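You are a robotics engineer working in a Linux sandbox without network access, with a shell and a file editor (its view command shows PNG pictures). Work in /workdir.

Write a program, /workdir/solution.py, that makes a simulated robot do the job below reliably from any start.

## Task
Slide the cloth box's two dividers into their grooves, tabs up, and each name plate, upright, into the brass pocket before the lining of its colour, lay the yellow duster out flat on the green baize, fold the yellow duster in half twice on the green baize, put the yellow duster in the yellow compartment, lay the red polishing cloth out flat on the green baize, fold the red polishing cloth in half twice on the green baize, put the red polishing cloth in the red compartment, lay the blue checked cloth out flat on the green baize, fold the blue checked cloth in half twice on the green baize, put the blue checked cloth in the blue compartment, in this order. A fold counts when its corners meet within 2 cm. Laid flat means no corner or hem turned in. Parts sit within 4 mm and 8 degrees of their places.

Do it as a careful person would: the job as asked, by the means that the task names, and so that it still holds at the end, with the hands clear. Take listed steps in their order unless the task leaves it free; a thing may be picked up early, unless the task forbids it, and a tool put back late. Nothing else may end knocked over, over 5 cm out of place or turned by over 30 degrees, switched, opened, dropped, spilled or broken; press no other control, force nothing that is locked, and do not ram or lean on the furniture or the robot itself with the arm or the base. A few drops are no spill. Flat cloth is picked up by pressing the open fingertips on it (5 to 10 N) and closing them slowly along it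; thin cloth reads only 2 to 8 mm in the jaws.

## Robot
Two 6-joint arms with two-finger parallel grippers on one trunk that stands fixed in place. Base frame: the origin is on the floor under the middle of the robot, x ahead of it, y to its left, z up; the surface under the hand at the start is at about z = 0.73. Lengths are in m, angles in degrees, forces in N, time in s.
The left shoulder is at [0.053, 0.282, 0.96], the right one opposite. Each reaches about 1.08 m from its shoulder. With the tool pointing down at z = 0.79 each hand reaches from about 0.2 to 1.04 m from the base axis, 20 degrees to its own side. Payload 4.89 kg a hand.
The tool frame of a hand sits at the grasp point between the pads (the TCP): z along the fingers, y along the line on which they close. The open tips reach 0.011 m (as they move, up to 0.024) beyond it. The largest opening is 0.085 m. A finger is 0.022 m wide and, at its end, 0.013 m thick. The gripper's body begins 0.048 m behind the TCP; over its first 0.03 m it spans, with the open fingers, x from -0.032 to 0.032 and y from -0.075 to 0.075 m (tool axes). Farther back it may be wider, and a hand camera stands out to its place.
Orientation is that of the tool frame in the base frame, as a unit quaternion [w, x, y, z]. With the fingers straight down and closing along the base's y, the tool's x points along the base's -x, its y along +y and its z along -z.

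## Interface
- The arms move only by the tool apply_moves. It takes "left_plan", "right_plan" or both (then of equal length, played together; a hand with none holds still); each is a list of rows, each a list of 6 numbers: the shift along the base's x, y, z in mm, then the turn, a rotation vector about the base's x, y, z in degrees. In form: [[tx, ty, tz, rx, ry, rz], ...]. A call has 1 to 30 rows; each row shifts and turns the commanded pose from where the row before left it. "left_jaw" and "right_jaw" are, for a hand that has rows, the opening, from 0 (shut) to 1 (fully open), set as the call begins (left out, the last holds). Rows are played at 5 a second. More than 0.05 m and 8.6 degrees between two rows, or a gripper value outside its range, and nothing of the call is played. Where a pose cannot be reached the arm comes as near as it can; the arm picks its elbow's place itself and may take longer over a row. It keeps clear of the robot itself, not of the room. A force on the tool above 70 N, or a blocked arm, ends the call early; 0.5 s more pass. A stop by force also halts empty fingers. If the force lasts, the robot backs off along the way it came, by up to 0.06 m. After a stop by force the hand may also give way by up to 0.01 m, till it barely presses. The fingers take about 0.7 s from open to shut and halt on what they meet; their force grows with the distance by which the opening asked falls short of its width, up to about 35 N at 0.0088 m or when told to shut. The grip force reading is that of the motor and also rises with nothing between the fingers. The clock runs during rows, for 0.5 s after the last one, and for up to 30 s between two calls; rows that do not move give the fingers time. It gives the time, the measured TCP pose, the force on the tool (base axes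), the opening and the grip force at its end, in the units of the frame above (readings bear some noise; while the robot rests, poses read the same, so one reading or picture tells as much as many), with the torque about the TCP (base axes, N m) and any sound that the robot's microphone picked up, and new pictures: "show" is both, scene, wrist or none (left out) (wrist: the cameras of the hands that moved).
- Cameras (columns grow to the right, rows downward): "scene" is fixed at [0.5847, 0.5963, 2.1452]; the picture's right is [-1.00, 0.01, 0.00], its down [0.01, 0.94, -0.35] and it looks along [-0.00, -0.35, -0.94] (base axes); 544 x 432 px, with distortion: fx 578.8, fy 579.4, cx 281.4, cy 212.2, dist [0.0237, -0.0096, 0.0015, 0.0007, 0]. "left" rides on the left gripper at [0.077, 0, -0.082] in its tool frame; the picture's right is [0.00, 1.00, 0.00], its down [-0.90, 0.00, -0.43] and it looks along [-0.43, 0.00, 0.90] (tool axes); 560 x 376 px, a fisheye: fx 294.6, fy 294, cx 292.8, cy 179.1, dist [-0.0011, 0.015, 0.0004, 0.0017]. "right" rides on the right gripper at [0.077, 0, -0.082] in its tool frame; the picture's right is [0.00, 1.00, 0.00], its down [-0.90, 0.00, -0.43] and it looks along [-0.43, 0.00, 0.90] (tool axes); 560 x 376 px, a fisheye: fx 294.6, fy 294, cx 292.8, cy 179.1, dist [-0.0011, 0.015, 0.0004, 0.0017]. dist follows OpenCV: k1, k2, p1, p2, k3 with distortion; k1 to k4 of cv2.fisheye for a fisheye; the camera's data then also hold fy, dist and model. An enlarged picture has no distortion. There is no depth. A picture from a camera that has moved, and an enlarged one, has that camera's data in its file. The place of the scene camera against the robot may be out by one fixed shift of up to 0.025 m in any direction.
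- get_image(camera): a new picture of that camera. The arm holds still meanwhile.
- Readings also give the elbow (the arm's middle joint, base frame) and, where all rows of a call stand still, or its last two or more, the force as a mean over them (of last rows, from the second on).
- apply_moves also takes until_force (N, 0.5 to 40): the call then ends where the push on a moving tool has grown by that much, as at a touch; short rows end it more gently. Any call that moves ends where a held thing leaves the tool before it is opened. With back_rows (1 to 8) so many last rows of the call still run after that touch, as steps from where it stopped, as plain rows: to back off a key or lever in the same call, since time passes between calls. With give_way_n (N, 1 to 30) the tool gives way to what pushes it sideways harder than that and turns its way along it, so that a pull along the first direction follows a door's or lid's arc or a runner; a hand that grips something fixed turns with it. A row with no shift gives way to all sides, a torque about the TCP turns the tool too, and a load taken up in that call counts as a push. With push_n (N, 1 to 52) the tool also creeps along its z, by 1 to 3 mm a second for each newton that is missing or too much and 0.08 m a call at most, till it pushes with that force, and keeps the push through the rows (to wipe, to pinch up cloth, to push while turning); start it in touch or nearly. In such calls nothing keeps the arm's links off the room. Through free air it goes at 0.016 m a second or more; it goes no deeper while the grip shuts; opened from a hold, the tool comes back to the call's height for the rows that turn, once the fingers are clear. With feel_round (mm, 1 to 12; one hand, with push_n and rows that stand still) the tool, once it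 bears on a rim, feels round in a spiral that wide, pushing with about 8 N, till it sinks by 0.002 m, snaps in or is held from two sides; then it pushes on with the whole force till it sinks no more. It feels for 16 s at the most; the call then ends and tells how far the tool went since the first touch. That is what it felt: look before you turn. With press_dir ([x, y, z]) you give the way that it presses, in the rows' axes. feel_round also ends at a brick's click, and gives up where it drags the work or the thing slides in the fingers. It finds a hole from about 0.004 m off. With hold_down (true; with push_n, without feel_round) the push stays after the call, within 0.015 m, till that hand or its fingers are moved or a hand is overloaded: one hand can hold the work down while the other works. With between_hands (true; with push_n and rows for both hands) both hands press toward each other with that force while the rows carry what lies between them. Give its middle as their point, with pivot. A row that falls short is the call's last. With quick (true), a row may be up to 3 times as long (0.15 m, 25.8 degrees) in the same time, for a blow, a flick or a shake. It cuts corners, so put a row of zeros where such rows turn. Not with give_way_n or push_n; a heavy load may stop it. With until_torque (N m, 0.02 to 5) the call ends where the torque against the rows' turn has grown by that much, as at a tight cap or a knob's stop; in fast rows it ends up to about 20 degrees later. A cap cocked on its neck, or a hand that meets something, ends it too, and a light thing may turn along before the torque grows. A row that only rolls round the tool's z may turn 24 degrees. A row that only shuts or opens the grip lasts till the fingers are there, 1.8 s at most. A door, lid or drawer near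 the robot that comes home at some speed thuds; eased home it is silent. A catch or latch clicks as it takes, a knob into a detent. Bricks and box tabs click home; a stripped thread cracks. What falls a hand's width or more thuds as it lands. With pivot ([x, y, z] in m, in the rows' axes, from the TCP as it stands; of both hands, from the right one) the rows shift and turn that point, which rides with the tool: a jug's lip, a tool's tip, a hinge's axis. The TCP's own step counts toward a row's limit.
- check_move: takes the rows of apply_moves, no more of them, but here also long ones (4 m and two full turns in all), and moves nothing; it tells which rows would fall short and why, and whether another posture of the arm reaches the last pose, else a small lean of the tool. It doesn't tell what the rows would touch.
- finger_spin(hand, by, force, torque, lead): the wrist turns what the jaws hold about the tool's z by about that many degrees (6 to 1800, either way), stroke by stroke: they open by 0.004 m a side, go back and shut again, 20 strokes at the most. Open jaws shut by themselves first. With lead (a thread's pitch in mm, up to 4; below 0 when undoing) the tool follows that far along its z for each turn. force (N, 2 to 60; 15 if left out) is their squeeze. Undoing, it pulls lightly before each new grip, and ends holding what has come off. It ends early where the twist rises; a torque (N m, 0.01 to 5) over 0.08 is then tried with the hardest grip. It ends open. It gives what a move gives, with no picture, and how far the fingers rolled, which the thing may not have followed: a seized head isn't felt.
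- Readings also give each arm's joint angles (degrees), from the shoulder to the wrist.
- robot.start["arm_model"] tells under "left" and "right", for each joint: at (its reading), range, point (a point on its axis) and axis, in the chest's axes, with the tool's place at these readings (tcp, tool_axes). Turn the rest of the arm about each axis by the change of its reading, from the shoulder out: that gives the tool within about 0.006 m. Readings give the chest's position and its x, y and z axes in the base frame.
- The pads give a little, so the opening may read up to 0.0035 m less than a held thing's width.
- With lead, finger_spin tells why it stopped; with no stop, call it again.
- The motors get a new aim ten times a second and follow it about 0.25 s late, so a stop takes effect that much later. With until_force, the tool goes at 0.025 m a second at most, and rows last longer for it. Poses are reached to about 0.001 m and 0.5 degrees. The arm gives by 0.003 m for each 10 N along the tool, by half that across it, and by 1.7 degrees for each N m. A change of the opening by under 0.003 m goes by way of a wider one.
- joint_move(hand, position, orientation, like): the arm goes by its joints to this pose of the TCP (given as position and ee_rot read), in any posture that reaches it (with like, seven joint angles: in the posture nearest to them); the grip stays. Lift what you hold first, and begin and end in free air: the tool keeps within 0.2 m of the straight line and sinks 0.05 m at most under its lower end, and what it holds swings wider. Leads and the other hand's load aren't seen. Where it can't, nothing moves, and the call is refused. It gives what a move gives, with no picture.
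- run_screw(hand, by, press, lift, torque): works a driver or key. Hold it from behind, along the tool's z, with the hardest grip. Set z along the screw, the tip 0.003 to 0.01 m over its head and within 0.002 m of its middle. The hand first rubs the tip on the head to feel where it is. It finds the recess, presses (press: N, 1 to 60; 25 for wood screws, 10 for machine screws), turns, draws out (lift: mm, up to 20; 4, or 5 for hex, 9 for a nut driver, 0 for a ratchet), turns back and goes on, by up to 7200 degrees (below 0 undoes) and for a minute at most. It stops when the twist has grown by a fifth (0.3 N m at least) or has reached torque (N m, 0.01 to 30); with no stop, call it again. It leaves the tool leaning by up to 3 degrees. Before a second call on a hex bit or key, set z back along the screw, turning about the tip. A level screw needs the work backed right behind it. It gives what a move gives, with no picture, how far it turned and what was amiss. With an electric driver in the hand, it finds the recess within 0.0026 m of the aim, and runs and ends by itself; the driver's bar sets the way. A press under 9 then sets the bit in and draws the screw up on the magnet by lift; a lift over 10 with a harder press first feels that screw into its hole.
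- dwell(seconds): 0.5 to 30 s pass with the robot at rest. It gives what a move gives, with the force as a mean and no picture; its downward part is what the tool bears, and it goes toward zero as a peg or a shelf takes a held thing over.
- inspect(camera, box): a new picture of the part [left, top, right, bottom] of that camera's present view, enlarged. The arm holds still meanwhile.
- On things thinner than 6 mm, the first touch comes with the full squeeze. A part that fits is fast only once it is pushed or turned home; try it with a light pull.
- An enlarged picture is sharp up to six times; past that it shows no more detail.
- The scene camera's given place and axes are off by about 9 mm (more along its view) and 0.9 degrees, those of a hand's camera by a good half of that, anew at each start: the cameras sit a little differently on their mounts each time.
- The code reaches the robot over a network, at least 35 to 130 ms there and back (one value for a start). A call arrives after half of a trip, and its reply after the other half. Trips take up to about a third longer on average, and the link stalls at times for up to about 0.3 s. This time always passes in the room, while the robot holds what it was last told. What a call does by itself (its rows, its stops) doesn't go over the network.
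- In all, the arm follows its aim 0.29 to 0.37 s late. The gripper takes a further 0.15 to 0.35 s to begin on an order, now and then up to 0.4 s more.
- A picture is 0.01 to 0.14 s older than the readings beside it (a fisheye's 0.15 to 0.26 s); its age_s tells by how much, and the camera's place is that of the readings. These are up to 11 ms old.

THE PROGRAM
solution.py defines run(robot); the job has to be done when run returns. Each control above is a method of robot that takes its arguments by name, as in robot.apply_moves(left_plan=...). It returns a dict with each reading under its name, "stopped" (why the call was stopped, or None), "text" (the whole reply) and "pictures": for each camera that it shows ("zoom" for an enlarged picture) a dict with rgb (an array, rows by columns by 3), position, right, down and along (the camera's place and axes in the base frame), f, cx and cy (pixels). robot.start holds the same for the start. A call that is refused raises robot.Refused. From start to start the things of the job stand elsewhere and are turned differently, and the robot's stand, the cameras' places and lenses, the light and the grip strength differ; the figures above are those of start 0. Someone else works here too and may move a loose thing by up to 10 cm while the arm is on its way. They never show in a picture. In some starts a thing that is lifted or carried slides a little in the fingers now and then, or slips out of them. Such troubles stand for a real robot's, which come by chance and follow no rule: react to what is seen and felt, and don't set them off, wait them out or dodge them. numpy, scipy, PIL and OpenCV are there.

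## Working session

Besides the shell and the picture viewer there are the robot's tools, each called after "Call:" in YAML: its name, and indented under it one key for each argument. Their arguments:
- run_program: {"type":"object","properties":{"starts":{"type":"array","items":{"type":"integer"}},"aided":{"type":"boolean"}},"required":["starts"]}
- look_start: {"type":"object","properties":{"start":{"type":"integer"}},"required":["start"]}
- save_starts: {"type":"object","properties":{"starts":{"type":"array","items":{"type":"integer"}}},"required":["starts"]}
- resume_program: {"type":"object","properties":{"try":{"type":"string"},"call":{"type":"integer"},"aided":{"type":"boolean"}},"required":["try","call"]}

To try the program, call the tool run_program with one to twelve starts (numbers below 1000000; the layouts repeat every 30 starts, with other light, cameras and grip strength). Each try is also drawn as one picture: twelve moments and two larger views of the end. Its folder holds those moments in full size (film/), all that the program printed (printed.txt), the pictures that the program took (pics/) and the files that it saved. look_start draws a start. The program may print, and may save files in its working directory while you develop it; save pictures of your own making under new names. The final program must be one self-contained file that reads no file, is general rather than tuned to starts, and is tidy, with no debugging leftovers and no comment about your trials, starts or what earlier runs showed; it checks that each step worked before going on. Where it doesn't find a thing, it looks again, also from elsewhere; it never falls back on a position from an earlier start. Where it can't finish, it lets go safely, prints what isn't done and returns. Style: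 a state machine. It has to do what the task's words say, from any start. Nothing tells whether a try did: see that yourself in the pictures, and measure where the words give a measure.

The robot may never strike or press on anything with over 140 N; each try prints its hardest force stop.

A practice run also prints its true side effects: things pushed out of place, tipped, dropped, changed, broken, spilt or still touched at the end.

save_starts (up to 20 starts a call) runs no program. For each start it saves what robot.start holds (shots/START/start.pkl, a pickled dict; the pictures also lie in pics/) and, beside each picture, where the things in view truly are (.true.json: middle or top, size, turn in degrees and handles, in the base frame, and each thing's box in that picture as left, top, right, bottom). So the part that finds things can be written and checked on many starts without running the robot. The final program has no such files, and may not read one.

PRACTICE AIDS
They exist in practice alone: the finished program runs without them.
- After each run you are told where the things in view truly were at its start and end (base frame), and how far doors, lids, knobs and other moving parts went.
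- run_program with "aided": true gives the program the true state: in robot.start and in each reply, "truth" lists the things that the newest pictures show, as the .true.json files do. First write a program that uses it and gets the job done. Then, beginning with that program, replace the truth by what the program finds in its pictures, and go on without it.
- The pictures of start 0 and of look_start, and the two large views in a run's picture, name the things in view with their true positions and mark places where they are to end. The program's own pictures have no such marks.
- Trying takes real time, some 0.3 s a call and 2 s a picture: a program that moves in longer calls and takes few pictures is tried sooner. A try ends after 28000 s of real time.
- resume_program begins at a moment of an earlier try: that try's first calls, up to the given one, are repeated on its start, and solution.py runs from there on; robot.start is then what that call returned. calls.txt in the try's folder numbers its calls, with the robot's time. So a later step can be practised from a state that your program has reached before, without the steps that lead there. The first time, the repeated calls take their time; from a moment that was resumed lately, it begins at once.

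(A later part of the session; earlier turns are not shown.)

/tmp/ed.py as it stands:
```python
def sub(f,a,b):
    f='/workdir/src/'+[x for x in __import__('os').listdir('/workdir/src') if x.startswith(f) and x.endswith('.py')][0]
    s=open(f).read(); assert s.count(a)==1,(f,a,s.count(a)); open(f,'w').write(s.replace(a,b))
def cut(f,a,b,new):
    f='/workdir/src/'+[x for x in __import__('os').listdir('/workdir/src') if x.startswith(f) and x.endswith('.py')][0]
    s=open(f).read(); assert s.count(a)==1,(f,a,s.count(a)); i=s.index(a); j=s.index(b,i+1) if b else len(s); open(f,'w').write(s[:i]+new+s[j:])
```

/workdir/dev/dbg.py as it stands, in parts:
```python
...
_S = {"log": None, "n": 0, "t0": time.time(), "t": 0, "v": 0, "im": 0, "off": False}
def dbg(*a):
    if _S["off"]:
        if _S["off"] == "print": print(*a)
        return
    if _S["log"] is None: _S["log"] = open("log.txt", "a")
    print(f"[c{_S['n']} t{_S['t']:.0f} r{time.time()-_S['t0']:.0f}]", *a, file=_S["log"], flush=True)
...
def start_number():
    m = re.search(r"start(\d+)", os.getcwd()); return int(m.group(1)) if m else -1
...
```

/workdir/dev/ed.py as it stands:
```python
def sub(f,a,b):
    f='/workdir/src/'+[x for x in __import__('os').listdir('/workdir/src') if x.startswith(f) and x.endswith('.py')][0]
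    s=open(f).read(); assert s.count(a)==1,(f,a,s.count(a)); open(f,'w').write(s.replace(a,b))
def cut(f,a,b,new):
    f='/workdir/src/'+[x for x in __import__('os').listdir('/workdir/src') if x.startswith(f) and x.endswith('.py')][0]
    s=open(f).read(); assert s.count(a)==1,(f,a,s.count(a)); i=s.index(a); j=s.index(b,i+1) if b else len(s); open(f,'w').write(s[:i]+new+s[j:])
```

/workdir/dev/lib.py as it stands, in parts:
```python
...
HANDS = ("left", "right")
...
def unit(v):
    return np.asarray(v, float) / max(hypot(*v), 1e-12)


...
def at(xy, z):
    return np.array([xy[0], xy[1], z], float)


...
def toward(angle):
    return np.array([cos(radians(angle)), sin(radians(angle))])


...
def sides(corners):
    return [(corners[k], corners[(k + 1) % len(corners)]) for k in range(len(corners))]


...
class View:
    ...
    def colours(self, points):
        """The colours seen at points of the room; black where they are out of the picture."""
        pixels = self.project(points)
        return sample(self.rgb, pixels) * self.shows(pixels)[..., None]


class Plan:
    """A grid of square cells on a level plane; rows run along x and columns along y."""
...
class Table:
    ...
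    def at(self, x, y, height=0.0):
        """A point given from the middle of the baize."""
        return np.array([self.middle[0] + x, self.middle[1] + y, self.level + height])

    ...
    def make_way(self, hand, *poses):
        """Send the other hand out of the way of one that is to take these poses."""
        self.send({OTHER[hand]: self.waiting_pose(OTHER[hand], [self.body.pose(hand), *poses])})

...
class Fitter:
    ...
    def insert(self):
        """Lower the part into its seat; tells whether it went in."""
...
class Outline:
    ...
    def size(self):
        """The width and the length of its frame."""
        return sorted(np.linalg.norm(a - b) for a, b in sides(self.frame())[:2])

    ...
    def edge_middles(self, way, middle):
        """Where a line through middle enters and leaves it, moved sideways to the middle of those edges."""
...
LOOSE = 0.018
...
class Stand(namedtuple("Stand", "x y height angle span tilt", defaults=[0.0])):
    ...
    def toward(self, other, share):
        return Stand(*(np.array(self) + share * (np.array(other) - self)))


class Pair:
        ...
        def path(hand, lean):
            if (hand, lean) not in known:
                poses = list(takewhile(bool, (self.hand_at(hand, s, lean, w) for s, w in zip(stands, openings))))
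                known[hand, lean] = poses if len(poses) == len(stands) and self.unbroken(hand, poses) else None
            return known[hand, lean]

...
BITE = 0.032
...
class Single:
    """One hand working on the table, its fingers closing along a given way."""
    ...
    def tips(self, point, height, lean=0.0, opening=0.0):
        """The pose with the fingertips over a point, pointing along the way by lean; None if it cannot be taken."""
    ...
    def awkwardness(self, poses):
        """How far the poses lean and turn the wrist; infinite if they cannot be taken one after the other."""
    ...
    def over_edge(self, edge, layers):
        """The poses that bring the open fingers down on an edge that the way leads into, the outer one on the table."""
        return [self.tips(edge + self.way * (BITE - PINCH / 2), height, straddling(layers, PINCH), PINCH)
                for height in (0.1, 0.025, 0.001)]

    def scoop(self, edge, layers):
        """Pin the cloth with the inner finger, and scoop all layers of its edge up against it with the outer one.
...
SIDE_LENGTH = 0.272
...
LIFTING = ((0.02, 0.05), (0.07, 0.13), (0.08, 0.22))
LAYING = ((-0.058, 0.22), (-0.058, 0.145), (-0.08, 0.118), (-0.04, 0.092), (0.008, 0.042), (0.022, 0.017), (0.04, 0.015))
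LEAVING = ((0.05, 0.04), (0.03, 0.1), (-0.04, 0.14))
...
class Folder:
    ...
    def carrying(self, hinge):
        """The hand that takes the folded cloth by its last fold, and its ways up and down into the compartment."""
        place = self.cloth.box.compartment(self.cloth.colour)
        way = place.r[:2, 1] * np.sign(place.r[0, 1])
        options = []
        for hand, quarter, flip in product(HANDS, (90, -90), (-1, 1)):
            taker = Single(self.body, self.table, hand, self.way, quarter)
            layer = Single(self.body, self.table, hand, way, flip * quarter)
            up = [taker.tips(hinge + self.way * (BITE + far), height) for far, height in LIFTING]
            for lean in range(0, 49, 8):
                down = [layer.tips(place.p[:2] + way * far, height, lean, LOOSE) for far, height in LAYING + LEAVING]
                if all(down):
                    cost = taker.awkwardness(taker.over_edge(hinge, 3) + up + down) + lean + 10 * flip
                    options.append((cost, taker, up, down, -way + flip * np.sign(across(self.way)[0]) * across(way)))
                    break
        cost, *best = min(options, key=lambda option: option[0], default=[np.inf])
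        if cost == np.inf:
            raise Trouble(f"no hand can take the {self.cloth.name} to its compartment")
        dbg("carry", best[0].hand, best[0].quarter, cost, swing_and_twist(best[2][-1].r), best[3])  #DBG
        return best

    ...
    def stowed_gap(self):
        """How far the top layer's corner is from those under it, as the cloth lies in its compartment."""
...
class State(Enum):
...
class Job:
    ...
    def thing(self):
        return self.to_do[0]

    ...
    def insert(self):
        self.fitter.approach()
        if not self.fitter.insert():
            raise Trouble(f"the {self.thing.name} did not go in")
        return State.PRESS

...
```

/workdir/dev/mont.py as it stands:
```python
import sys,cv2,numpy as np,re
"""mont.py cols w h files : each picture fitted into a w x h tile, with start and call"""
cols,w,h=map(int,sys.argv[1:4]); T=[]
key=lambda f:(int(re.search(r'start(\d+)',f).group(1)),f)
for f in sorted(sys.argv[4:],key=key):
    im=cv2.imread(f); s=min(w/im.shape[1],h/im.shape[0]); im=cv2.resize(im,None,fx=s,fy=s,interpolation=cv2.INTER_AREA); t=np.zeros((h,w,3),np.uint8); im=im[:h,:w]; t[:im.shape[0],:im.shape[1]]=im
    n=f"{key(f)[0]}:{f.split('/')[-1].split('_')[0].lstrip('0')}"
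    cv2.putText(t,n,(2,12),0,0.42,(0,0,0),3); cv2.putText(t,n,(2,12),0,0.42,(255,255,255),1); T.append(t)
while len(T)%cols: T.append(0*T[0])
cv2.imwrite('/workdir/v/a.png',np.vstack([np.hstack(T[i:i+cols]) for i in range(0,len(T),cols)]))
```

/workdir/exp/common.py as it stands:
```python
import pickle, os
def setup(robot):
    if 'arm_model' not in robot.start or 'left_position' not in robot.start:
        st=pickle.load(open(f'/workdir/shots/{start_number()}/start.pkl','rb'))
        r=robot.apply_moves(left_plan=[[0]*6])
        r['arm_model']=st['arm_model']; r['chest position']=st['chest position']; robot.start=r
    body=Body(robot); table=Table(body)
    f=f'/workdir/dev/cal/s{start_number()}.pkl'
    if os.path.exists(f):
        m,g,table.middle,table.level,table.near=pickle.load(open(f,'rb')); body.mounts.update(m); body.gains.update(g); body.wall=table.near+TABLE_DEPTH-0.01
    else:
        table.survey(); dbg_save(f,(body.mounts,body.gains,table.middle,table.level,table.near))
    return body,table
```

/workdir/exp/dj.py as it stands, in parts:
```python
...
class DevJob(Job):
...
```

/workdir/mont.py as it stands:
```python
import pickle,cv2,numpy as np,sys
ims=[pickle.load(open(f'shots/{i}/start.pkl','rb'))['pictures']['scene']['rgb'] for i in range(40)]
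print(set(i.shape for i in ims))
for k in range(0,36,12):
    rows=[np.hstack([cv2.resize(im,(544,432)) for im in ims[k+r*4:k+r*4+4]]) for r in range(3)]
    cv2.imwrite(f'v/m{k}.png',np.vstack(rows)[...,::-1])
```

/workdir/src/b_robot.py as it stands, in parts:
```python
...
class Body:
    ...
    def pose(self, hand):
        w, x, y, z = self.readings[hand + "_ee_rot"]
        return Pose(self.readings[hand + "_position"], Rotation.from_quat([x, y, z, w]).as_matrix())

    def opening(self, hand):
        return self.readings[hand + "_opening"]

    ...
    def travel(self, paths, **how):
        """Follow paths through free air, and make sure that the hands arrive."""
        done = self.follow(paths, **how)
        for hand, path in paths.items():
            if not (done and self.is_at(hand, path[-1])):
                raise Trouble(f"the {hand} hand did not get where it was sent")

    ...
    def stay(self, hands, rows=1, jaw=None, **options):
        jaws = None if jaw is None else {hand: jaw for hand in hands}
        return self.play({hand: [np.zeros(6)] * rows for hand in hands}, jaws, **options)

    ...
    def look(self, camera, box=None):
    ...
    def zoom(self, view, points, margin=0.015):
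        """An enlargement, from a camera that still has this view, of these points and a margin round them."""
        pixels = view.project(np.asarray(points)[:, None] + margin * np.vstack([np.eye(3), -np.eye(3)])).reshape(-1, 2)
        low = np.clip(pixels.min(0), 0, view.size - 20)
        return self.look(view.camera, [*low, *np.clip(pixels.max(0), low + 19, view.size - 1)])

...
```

View /workdir/v/a.png

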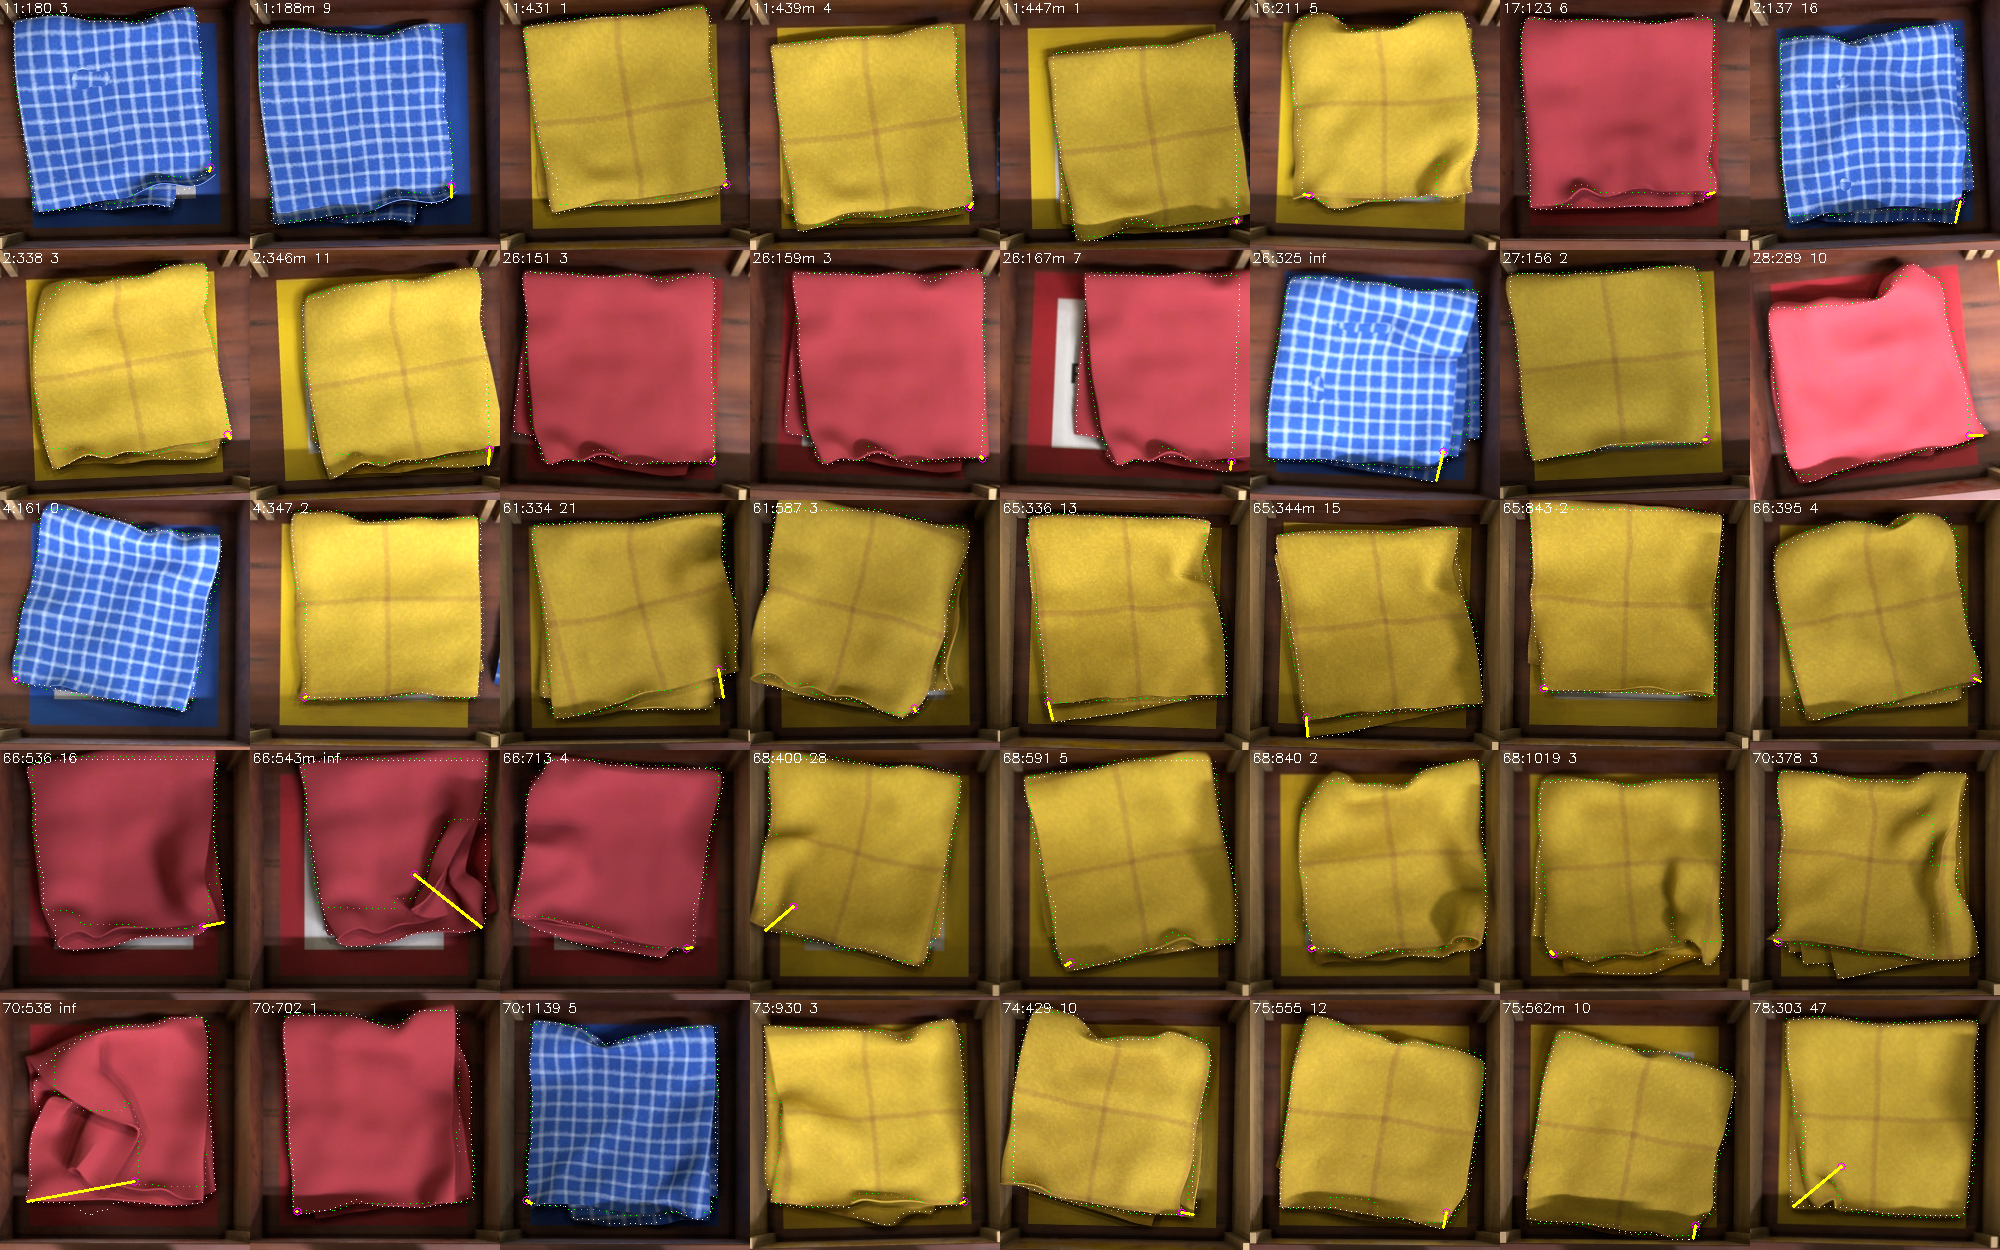

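```bash
cd /workdir; for d in runs/029_start* runs/030_start*; do s=${d##*start}; grep -h "carry" $d/log.txt | awk -v s=$s 'NR%2==0{print s":"$0}' | sed -E 's/t=?[0-9.]+\]//; s/array//g' | cut -c1-130; done | head -50; python3 dev/mont.py 7 280 280 $(ls runs/031_start*/dbg/*carried.jpg runs/032_start*/dbg/*carried.jpg | head -21); cat exp/e24.py | head -70
```

```text
11:[c153 t235 r682] carry right 90 14.565457278296286 (([  0.3651, -15.9958,   0.    ]), -88.69260327369152) [-0.9769 -1.0226]
11:[c403 t628 r1565] carry left 90 11.66844833809877 (([  0.3593, -15.996 ,   0.    ]), -88.71333132912592) [-0.9773 -1.0222]
16:[c194 t310 r784] carry right -90 3.98573770799079 (([ 0., -0.,  0.]), 87.83000930213062) [-0.9614  1.0371]
17:[c106 t159 r393] carry right 90 25.199717125888085 (([ -0.1457, -23.9996,   0.    ]), -90.34790190180526) [-1.0061 -0.9939]
2:[c121 t178 r467] carry right 90 19.162197997629253 (([  0.7379, -15.983 ,   0.    ]), -87.35682505803184) [-0.9528 -1.0451]
2:[c312 t469 r1224] carry right 90 15.967587426499112 (([  0.7525, -15.9823,   0.    ]), -87.30430767534808) [-0.9519 -1.0459]
26:[c134 t206 r500] carry right 90 18.595103595988753 (([ -0.7102, -15.9842,   0.    ]), -92.54395563200684) [-1.0434 -0.9546]
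26:[c309 t483 r1191] carry right 90 5.572253706713363 (([-0.3165, -7.9937,  0.    ]), -92.26763547728585) [-1.0388 -0.9596]
27:[c129 t209 r497] carry right 90 16.394052348921598 (([  0.7394, -15.9829,   0.    ]), -87.35137456719066) [-0.9527 -1.0451]
28:[c274 t443 r1142] carry left 90 -2.993063435999149 (([ 0., -0.,  0.]), -83.93053124311373) [-0.8887 -1.1001]
4:[c133 t210 r548] carry right -90 13.869420587045855 (([ -0.1855, -15.9989,   0.    ]), 89.33576360425592) [-0.9883  1.0115]
4:[c331 t525 r1342] carry right -90 20.54336136453154 (([ -0.2945, -23.9982,   0.    ]), 89.29686807371957) [-0.9877  1.0122]
61:[c318 t468 r780] carry right 90 23.65459998955987 (([  0.4301, -23.9961,   0.    ]), -88.9731366709253) [-0.9819 -1.0178]
61:[c571 t855 r1899] carry right 90 23.675297919281938 (([  0.3534, -23.9974,   0.    ]), -89.15629735267889) [-0.9852 -1.0146]
65:[c309 t454 r747] carry right -90 12.7530677674686 (([ -0.4536, -15.9936,   0.    ]), 88.37537234525584) [-0.9712  1.0279]
65:[c519 t766 r1544] carry right -90 20.732498230532993 (([ -0.4402, -23.996 ,   0.    ]), 88.94915485120721) [-0.9815  1.0182]
65:[c816 t1212 r2906] carry right -90 20.740558713689914 (([ -0.4199, -23.9963,   0.    ]), 88.99742629801744) [-0.9823  1.0173]
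65:[c1050 t1560 r4353] carry right -90 19.66122312192571 (([ -0.4761, -23.9953,   0.    ]), 88.86332670764028) [-0.98    1.0196]
65:[c1260 t1888 r5673] carry right -90 19.659294094869836 (([ -0.4998, -23.9948,   0.    ]), 88.80673549697177) [-0.979   1.0206]
66:[c368 t542 r960] carry left 90 19.804490917465245 (([ -0.0186, -24.    ,   0.    ]), -90.0444325534306) [-1.0008 -0.9992]
66:[c520 t772 r1566] carry left 90 20.891700564860717 (([ -0.034, -24.   ,   0.   ]), -90.08124808864105) [-1.0014 -0.9986]
66:[c697 t1032 r2337] carry left 90 20.895931552924438 (([ -0.0379, -24.    ,   0.    ]), -90.09036689178649) [-1.0016 -0.9984]
66:[c813 t1214 r2923] carry right 90 22.542271613797396 (([  0.0515, -23.9999,   0.    ]), -89.87714371217709) [-0.9979 -1.0021]
66:[c1058 t1570 r4562] carry right 90 22.53854954141056 (([  0.0563, -23.9999,   0.    ]), -89.86567270342348) [-0.9977 -1.0023]
68:[c372 t582 r1095] carry right -90 12.841734324138201 (([ -0.0487, -15.9999,   0.    ]), 89.8255189475647) [-0.997  1.003]
68:[c575 t911 r2071] carry right -90 12.840409438437717 (([ -0.0467, -15.9999,   0.    ]), 89.83267745128492) [-0.9971  1.0029]
68:[c824 t1317 r3701] carry right -90 20.801698561729705 (([  0.0972, -23.9998,   0.    ]), 90.23197574388013) [-1.004   0.9959]
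68:[c1003 t1597 r5052] carry right -90 20.831973171996303 (([  0.1432, -23.9996,   0.    ]), 90.34181417296898) [-1.0059  0.994 ]
70:[c362 t550 r1001] carry right -90 20.60099521482243 (([  0.0401, -24.    ,   0.    ]), 90.09580177030779) [-1.0017  0.9983]
70:[c511 t777 r1566] carry left -90 23.773198797140097 (([ -0.0698, -23.9999,   0.    ]), 89.83324537828824) [-0.9971  1.0029]
70:[c686 t1054 r2534] carry left -90 23.770898464890927 (([ -0.0758, -23.9999,   0.    ]), 89.81913712872063) [-0.9968  1.0032]
70:[c872 t1335 r3702] carry right -90 21.830335034569067 (([ -0.0878, -23.9998,   0.    ]), 89.79027353644146) [-0.9963  1.0037]
70:[c1123 t1714 r5564] carry right -90 21.833130390117404 (([ -0.0779, -23.9999,   0.    ]), 89.81404740609214) [-0.9967  1.0032]
73:[c914 t1416 r3393] carry right 90 16.322024581985808 (([  0.4194, -15.9945,   0.    ]), -88.4980322462732) [-0.9734 -1.0259]
74:[c413 t659 r1285] carry right 90 15.500480064348935 (([ -0.3271, -15.9967,   0.    ]), -91.17146830920022) [-1.0202 -0.9793]
74:[c700 t1117 r2619] carry right 90 16.932660551438907 (([ -0.2247, -15.9984,   0.    ]), -90.80466660126385) [-1.0139 -0.9859]
75:[c518 t788 r1549] carry left 90 20.235255672868192 (([ -0.242 , -23.9988,   0.    ]), -90.57772142873247) [-1.01   -0.9899]
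75:[c973 t1513 r4272] carry right -90 21.445159829167793 (([ -0.2434, -23.9988,   0.    ]), 89.4190341335607) [-0.9898  1.0101]
78:[c287 t432 r696] carry right -90 13.537385967177375 (([ -0.4032, -15.9949,   0.    ]), 88.5560420901684) [-0.9745  1.0249]
78:[c462 t701 r1398] carry right 90 16.718476794485888 (([ -0.4049, -15.9949,   0.    ]), -91.45000303501081) [-1.025  -0.9744]
78:[c596 t921 r2059] carry left 90 21.66996363985542 (([ -0.3586, -23.9973,   0.    ]), -90.85602836264513) [-1.0148 -0.9849]
78:[c967 t1507 r4177] carry right 90 23.2565398561061 (([ -0.3612, -23.9973,   0.    ]), -90.86222641163965) [-1.0149 -0.9848]
80:[c328 t510 r815] carry right 90 16.56303261123112 (([ -0.2161, -15.9985,   0.    ]), -90.77387480641089) [-1.0134 -0.9864]
80:[c511 t801 r1532] carry left 90 13.621453016968001 (([ -0.2086, -15.9986,   0.    ]), -90.74706198190809) [-1.013  -0.9869]
80:[c1079 t1692 r4831] carry right -90 14.79050314372514 (([ -0.4432, -15.9939,   0.    ]), 88.41273557141126) [-0.9719  1.0273]
82:[c539 t812 r1632] carry left 90 12.318045635432895 (([ -0.6917, -15.985 ,   0.    ]), -92.47761815141745) [-1.0423 -0.9558]
82:[c671 t1017 r2270] carry left 90 21.36257157055662 (([ -1.0231, -23.9782,   0.    ]), -92.44311332251348) [-1.0417 -0.9565]
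82:[c899 t1376 r3698] carry right 90 15.079728469100758 (([ -0.6822, -15.9854,   0.    ]), -92.44368045847551) [-1.0417 -0.9565]
82:[c1073 t1635 r4933] carry right 90 15.08388114375709 (([ -0.6894, -15.9851,   0.    ]), -92.46963074760527) [-1.0422 -0.956 ]
83:[c329 t495 r892] carry left 90 12.21044524192802 (([ -0.5001, -15.9922,   0.    ]), -91.79125658698129) [-1.0308 -0.9683]
SEED=100
class EarJob(DevJob):
    def fold_once(self):
        c=self.thing; body=self.body; rng=self.rng; c.tried=[]
        tips=np.vstack([self.folder.upper,self.folder.lower]); tip=tips[rng.integers(4)]; way=unit(np.sign(tip-c.middle)); mode=rng.choice(['twist','twist','under'])
        dbg('CRUMPLE',mode)
        for k in range(2 if mode=='twist' else 1):
            w=toward(heading(way)+rng.uniform(-45,45)*(mode=='twist')); p=tip-way*((0.016+0.006*k) if mode=='twist' else 0.036)
            s=handiest(body,self.table,p-w*0.018,w,0.036)
            if not s: return State.SPREAD
            s.touch(p-w*0.018,0.036); body.pinch([s.hand]); h=s.hand
            if mode=='twist':
                a=rng.choice([-1,1])*8; body.play({h:[np.r_[0,0,8,0,0,0]]+[np.r_[-way*1.5,0,0,0,a]]*5+[np.r_[0,0,-6,0,0,0]]})
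            else:
                body.play({h:[np.r_[-way*8,14,0,0,0]]*2+[np.r_[way*2,-6,0,0,0]]+[np.r_[way*8,-6,0,0,0]]*3})
            body.stay([h],1,jaw=0.018); body.shift({h:0.04*UP})
        return State.SPREAD
    def spread(self):
        cloth=self.thing; outline,_=cloth.look()
        tips,missing=outline.squared()
        if cloth.is_open(outline):
            if missing.max()<0.005:
                dbg('FLAT',cloth.tried); self.folder=Folder(cloth,outline); return State.FOLD_ONCE
            k=np.argmax(missing)
            if cloth.tried[-5:]!=['corner']*5:
                kind=self.rng.choice(['R0','R1','R2','R3']); dbg('ear',missing,kind)
                if self.remedy(kind,tips[k],missing[k]): cloth.tried+=['corner']*(kind in('R1','R2')); return State.SPREAD
        cloth.spread(outline); return State.SPREAD
    def remedy(self,kind,tip,m):
        c=self.thing; way=unit(np.sign(tip-c.middle)); pin=tip-way*0.19
        def drag(p,s):
            P,S=np.array([pin,p]),np.array([0*s,s])
            if way[1]>0: P,S=P[::-1],S[::-1]
            return c.pair.drag(P,S)
        if kind in('R1','R3'):
            p=tip-way*(m+0.008); s=handiest(self.body,self.table,p,way)
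            if s: s.touch(p); self.body.drag({s.hand:-way*min(m+0.01,0.03)})
        if kind in('R0','R3'): return c.smooth(tip,m+(0.005 if kind=='R3' else 0))
        far=2*m+(0.045 if kind=='R1' else 0.02)
        for beyond in (0.008,0.0,-0.008):
            if drag(tip-way*far,way*(far+beyond)): return True
        dbg('NOROOM'); return c.smooth(tip,m)
class CarryJob(DevJob):
    def stow(self):
        f,body,table=self.folder,self.body,self.table; way=toward(0); into=-f.way
        for n in range(4):
            edge=f.whole.edge_middles(into,f.whole.frame().mean(axis=0))[0]; opts=[]
            for hand,q in product(HANDS,(90,-90)):
                t=Single(body,table,hand,into,q); l=Single(body,table,hand,way,-q,-0.006)
                up=[t.tips(edge+into*(BITE+far),h) for far,h in LIFTING]; down=[l.tips(table.middle+way*(far-0.01),h,16,LOOSE) for far,h in LAYING+LEAVING]
                opts.append((t.awkwardness(t.over_edge(edge,4)+up+down),t,up,down))
            cost,t,up,down=min(opts,key=lambda o:o[0]); hand=t.hand
            if cost==np.inf: dbg('NOWAY'); break
            try:
                table.make_way(hand,*down); t.scoop(edge,4)
                body.travel({hand:up},step=0.03); body.travel({hand:down[:1]},step=0.035,rest=2); body.travel({hand:down[1:3]},step=0.02)
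                body.travel({hand:down[3:len(LAYING)]},step=0.01,until_force=10); body.stay([hand],1,jaw=LOOSE); body.travel({hand:down[len(LAYING):]},step=0.02)
                into=-way
            except Missed: dbg('MISSED')
            top=f.examine(); dbg_outline('carried',top); dbg('CARRIED',np.array(f.whole.size()),top.area)
            if not is_packet(f.whole,top): return State.SPREAD
        fr=f.whole.frame(); f.way=max((unit(b-a) for a,b in sides(fr)),key=lambda w:-w@into)
        return DevJob.stow(self)
def run(robot):
    S=start_number(); _S['lenient']=True
    j=(EarJob if S in (0,4,12,21,61,74) else CarryJob)(robot); j.rng=np.random.default_rng(S); j.rigid=False; j.cap=620
    j.run()
```

View /workdir/v/a.png

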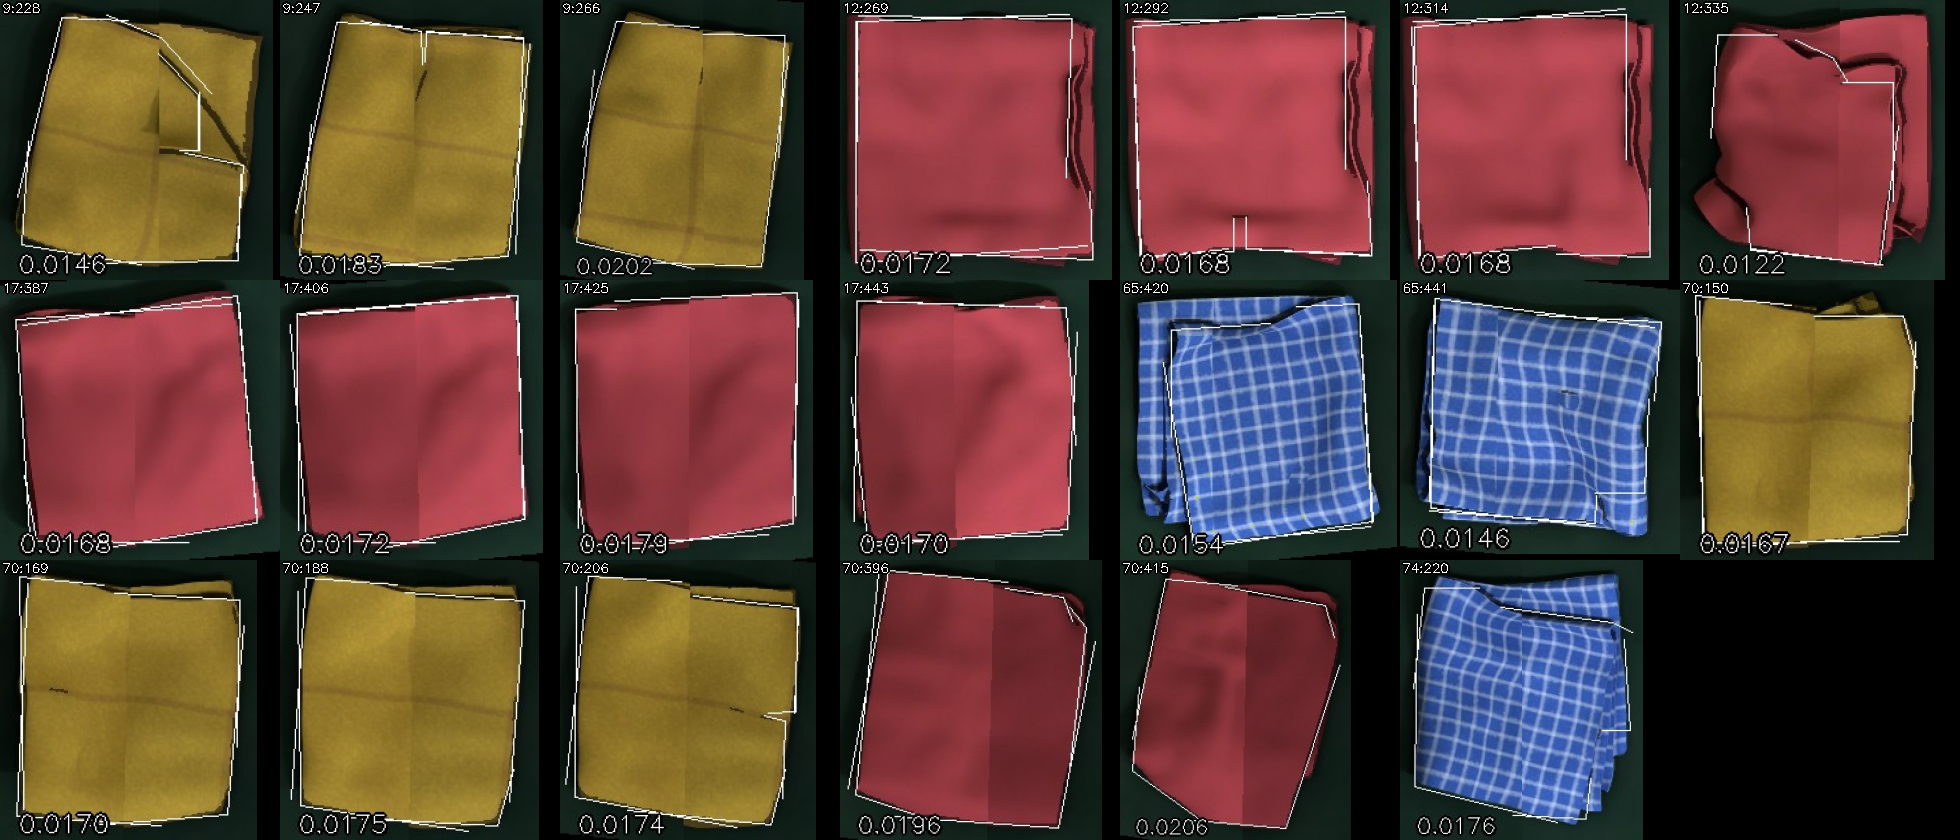

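```bash
cd /workdir; sed -n 1,200p build.py | head -120; cd dev; timeout 300 python3 t_cloth.py 3 26
```

```text
#!/usr/bin/env python3
"""build.py [experiment.py ...] : development build;  build.py final : the clean file"""
import sys,glob,re
args=sys.argv[1:]
parts=[open(f).read().rstrip('\n')+'\n' for f in sorted(glob.glob('/workdir/src/*.py'))]
src='\n\n'.join(parts)
hook="import sys; sys.path.insert(0, '/workdir/dev'); from dbg import *; from dbg import _S\n"
open('/workdir/dev/lib.py','w').write(hook+src)
if args==['final']:
    src=''.join(l for l in src.splitlines(True) if not l.rstrip().endswith('#DBG'))
    assert 'dbg' not in src.lower()
else:
    src=hook+src+''.join('\n\n'+open(a).read() for a in (['/workdir/exp/common.py']+args if args else []))
open('/workdir/solution.py','w').write(src)
compile(src,'solution.py','exec')
3 [0.47 0.34] t349 l23/24 | l23/24 | g3=3 | l21/24 | l21/24 | g3=2 | l25/24 | l25/24 | g3=3
26 [ 0.57 -0.26] t344 r15/16 | r15/16 | g3=2 | r21/16 | r21/16 | g3=2 | r6/8 | r6/8 | g3=2
```

```bash
cd /workdir; cp -r src /tmp/src_033pre; cat dev/dbg.py | sed -n 1,200p | grep -n "def " ; cat > exp/e26.py <<'EOF'
SEED=100
class FlipJob(DevJob):
    def stow(self):
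        f,body,table=self.folder,self.body,self.table; way=toward(0); into=f.way; n=0
        while body.readings['t']<self.cap-75:
            n+=1
            kind=self.kinds[self.k%len(self.kinds)]; self.k+=1
            flip,lean={'U':(-1,20),'F':(1,20),'V':(1,0),'W':(1,35)}[kind]
            hinge=f.whole.edge_middles(into,f.whole.frame().mean(axis=0))[0]; opts=[]
            for hand,q in product(HANDS,(90,-90)):
                t=Single(body,table,hand,into,q); l=Single(body,table,hand,way,flip*q,-0.006)
                up=[t.tips(hinge+into*(BITE+far),h) for far,h in LIFTING]; down=[l.tips(table.middle+way*(far-0.03),h,lean,LOOSE) for far,h in LAYING+LEAVING]
                opts.append((t.awkwardness(t.over_edge(hinge,3)+up+down),t,up,down))
            cost,t,up,down=min(opts,key=lambda o:o[0]); hand=t.hand
            if cost==np.inf: dbg('NOWAY'); break
            table.make_way(hand,*down); t.scoop(hinge,3); grip=body.opening(hand)
            body.travel({hand:up},step=0.03); body.travel({hand:down[:1]},step=0.035,rest=2)
            if n<4:
                v=body.look(hand); cv2.imwrite(f'dbg/hang_{self.k:02d}{kind}.jpg',np.uint8(np.clip(v.rgb,0,255))[...,::-1])
            body.travel({hand:down[1:3]},step=0.02)
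            body.travel({hand:down[3:len(LAYING)]},step=0.01,until_force=10); body.stay([hand],1,jaw=LOOSE); body.travel({hand:down[len(LAYING):]},step=0.02)
            f.whole,views=self.thing.look(0.004)
            frame=[at(p,table.level) for p in f.whole.frame()]
            v=body.zoom(min(views,key=lambda v:np.linalg.norm(v.pose.p[:2]-f.whole.middle)),frame)
            plan=Plan(f.whole.middle-0.1,f.whole.middle+0.1,table.level+0.004,0.0008)
            cv2.imwrite(f'dbg/lay_{self.k:02d}{kind}.jpg',np.uint8(np.clip(v.colours(plan.points)*1.25,0,255))[::-1,::-1,::-1])
            dbg('CARRIED',self.k,kind,round(grip,4),np.array(f.whole.size()),round(f.whole.area,4))
            if not np.all(np.abs(np.array(f.whole.size())-SIDE_LENGTH/2)<0.03): return State.SPREAD
            into=min((unit(b-a) for a,b in sides(f.whole.frame())),key=lambda w:w@way)
        f.way=into; self.cap+=60
        DevJob.stow(self); f.stowed_gap(); return State.DONE
def run(robot):
    S=start_number(); _S['lenient']=True
    j=FlipJob(robot); j.kinds='FVUFVW'; j.k=S; j.rigid=False; j.cap=680
    j.run()
EOF
python3 - <<'EOF'
import sys; sys.path.insert(0,'dev')
from ed import *
sub('h_',"+ lean + 10 * flip","+ lean - 30 * flip")
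EOF
python3 build.py exp/dj.py exp/e26.py; cd dev; timeout 300 python3 t_cloth.py 3 26 19 7 9 17
```

```text
5:def dbg(*a):
11:def dbg_call(body, plans, jaws, options):
21:def dbg_view(camera, picture, mount, grip=None):
27:def load_view(f):
31:def dbg_image(name, rgb):
36:def start_number():
38:def dbg_save(name, obj):
41:def get_view(L, f):
46:def dbg_outline(name, outline, marks=(), text=""):
56:def dbg_goal(body, paths):
58:def spy(name, hand="left"):
60:def dbg_fit(views, edges, place, finds):
62:def fit_picture(k=0, scale=1):
69:def dbg_shot(name, k=0):
72:def note_truth(reply):
77:def off_truth(name, place):
88:def dbg_found(finder, guess):
99:def dbg_peek(view, edge, way, level, colour, spots):
3 [0.47 0.34] t349 l3/24 | l3/24 | g3=2 | l5/24 | l5/24 | g3=2 | l1/24 | l1/24 | g3=2
26 [ 0.57 -0.26] t344 r-5/16 | r-5/16 | g3=2 | r-2/16 | r-2/16 | g3=2 | r-11/8 | r-11/8 | g3=3
19 [ 0.67 -0.06] t339 r-6/16 | r-6/16 | g3=2 | l8/16 | l8/16 | g3=2 | r-5/16 | r-5/16 | g3=2
7 [0.67 0.04] t298 r-3/8 | r-3/8 | g3=2 | r-19/0 | r-19/0 | g3=2 | l-13/0 | l-13/0 | g3=2
9 [0.57 0.04] t338 l1/24 | l1/24 | g3=2 | l2/24 | l2/24 | g3=2 | r4/24 | r4/24 | g3=2
17 [ 0.62 -0.11] t341 r2/24 | r2/24 | g3=2 | r1/24 | r1/24 | g3=2 | r4/24 | r4/24 | g3=2
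```

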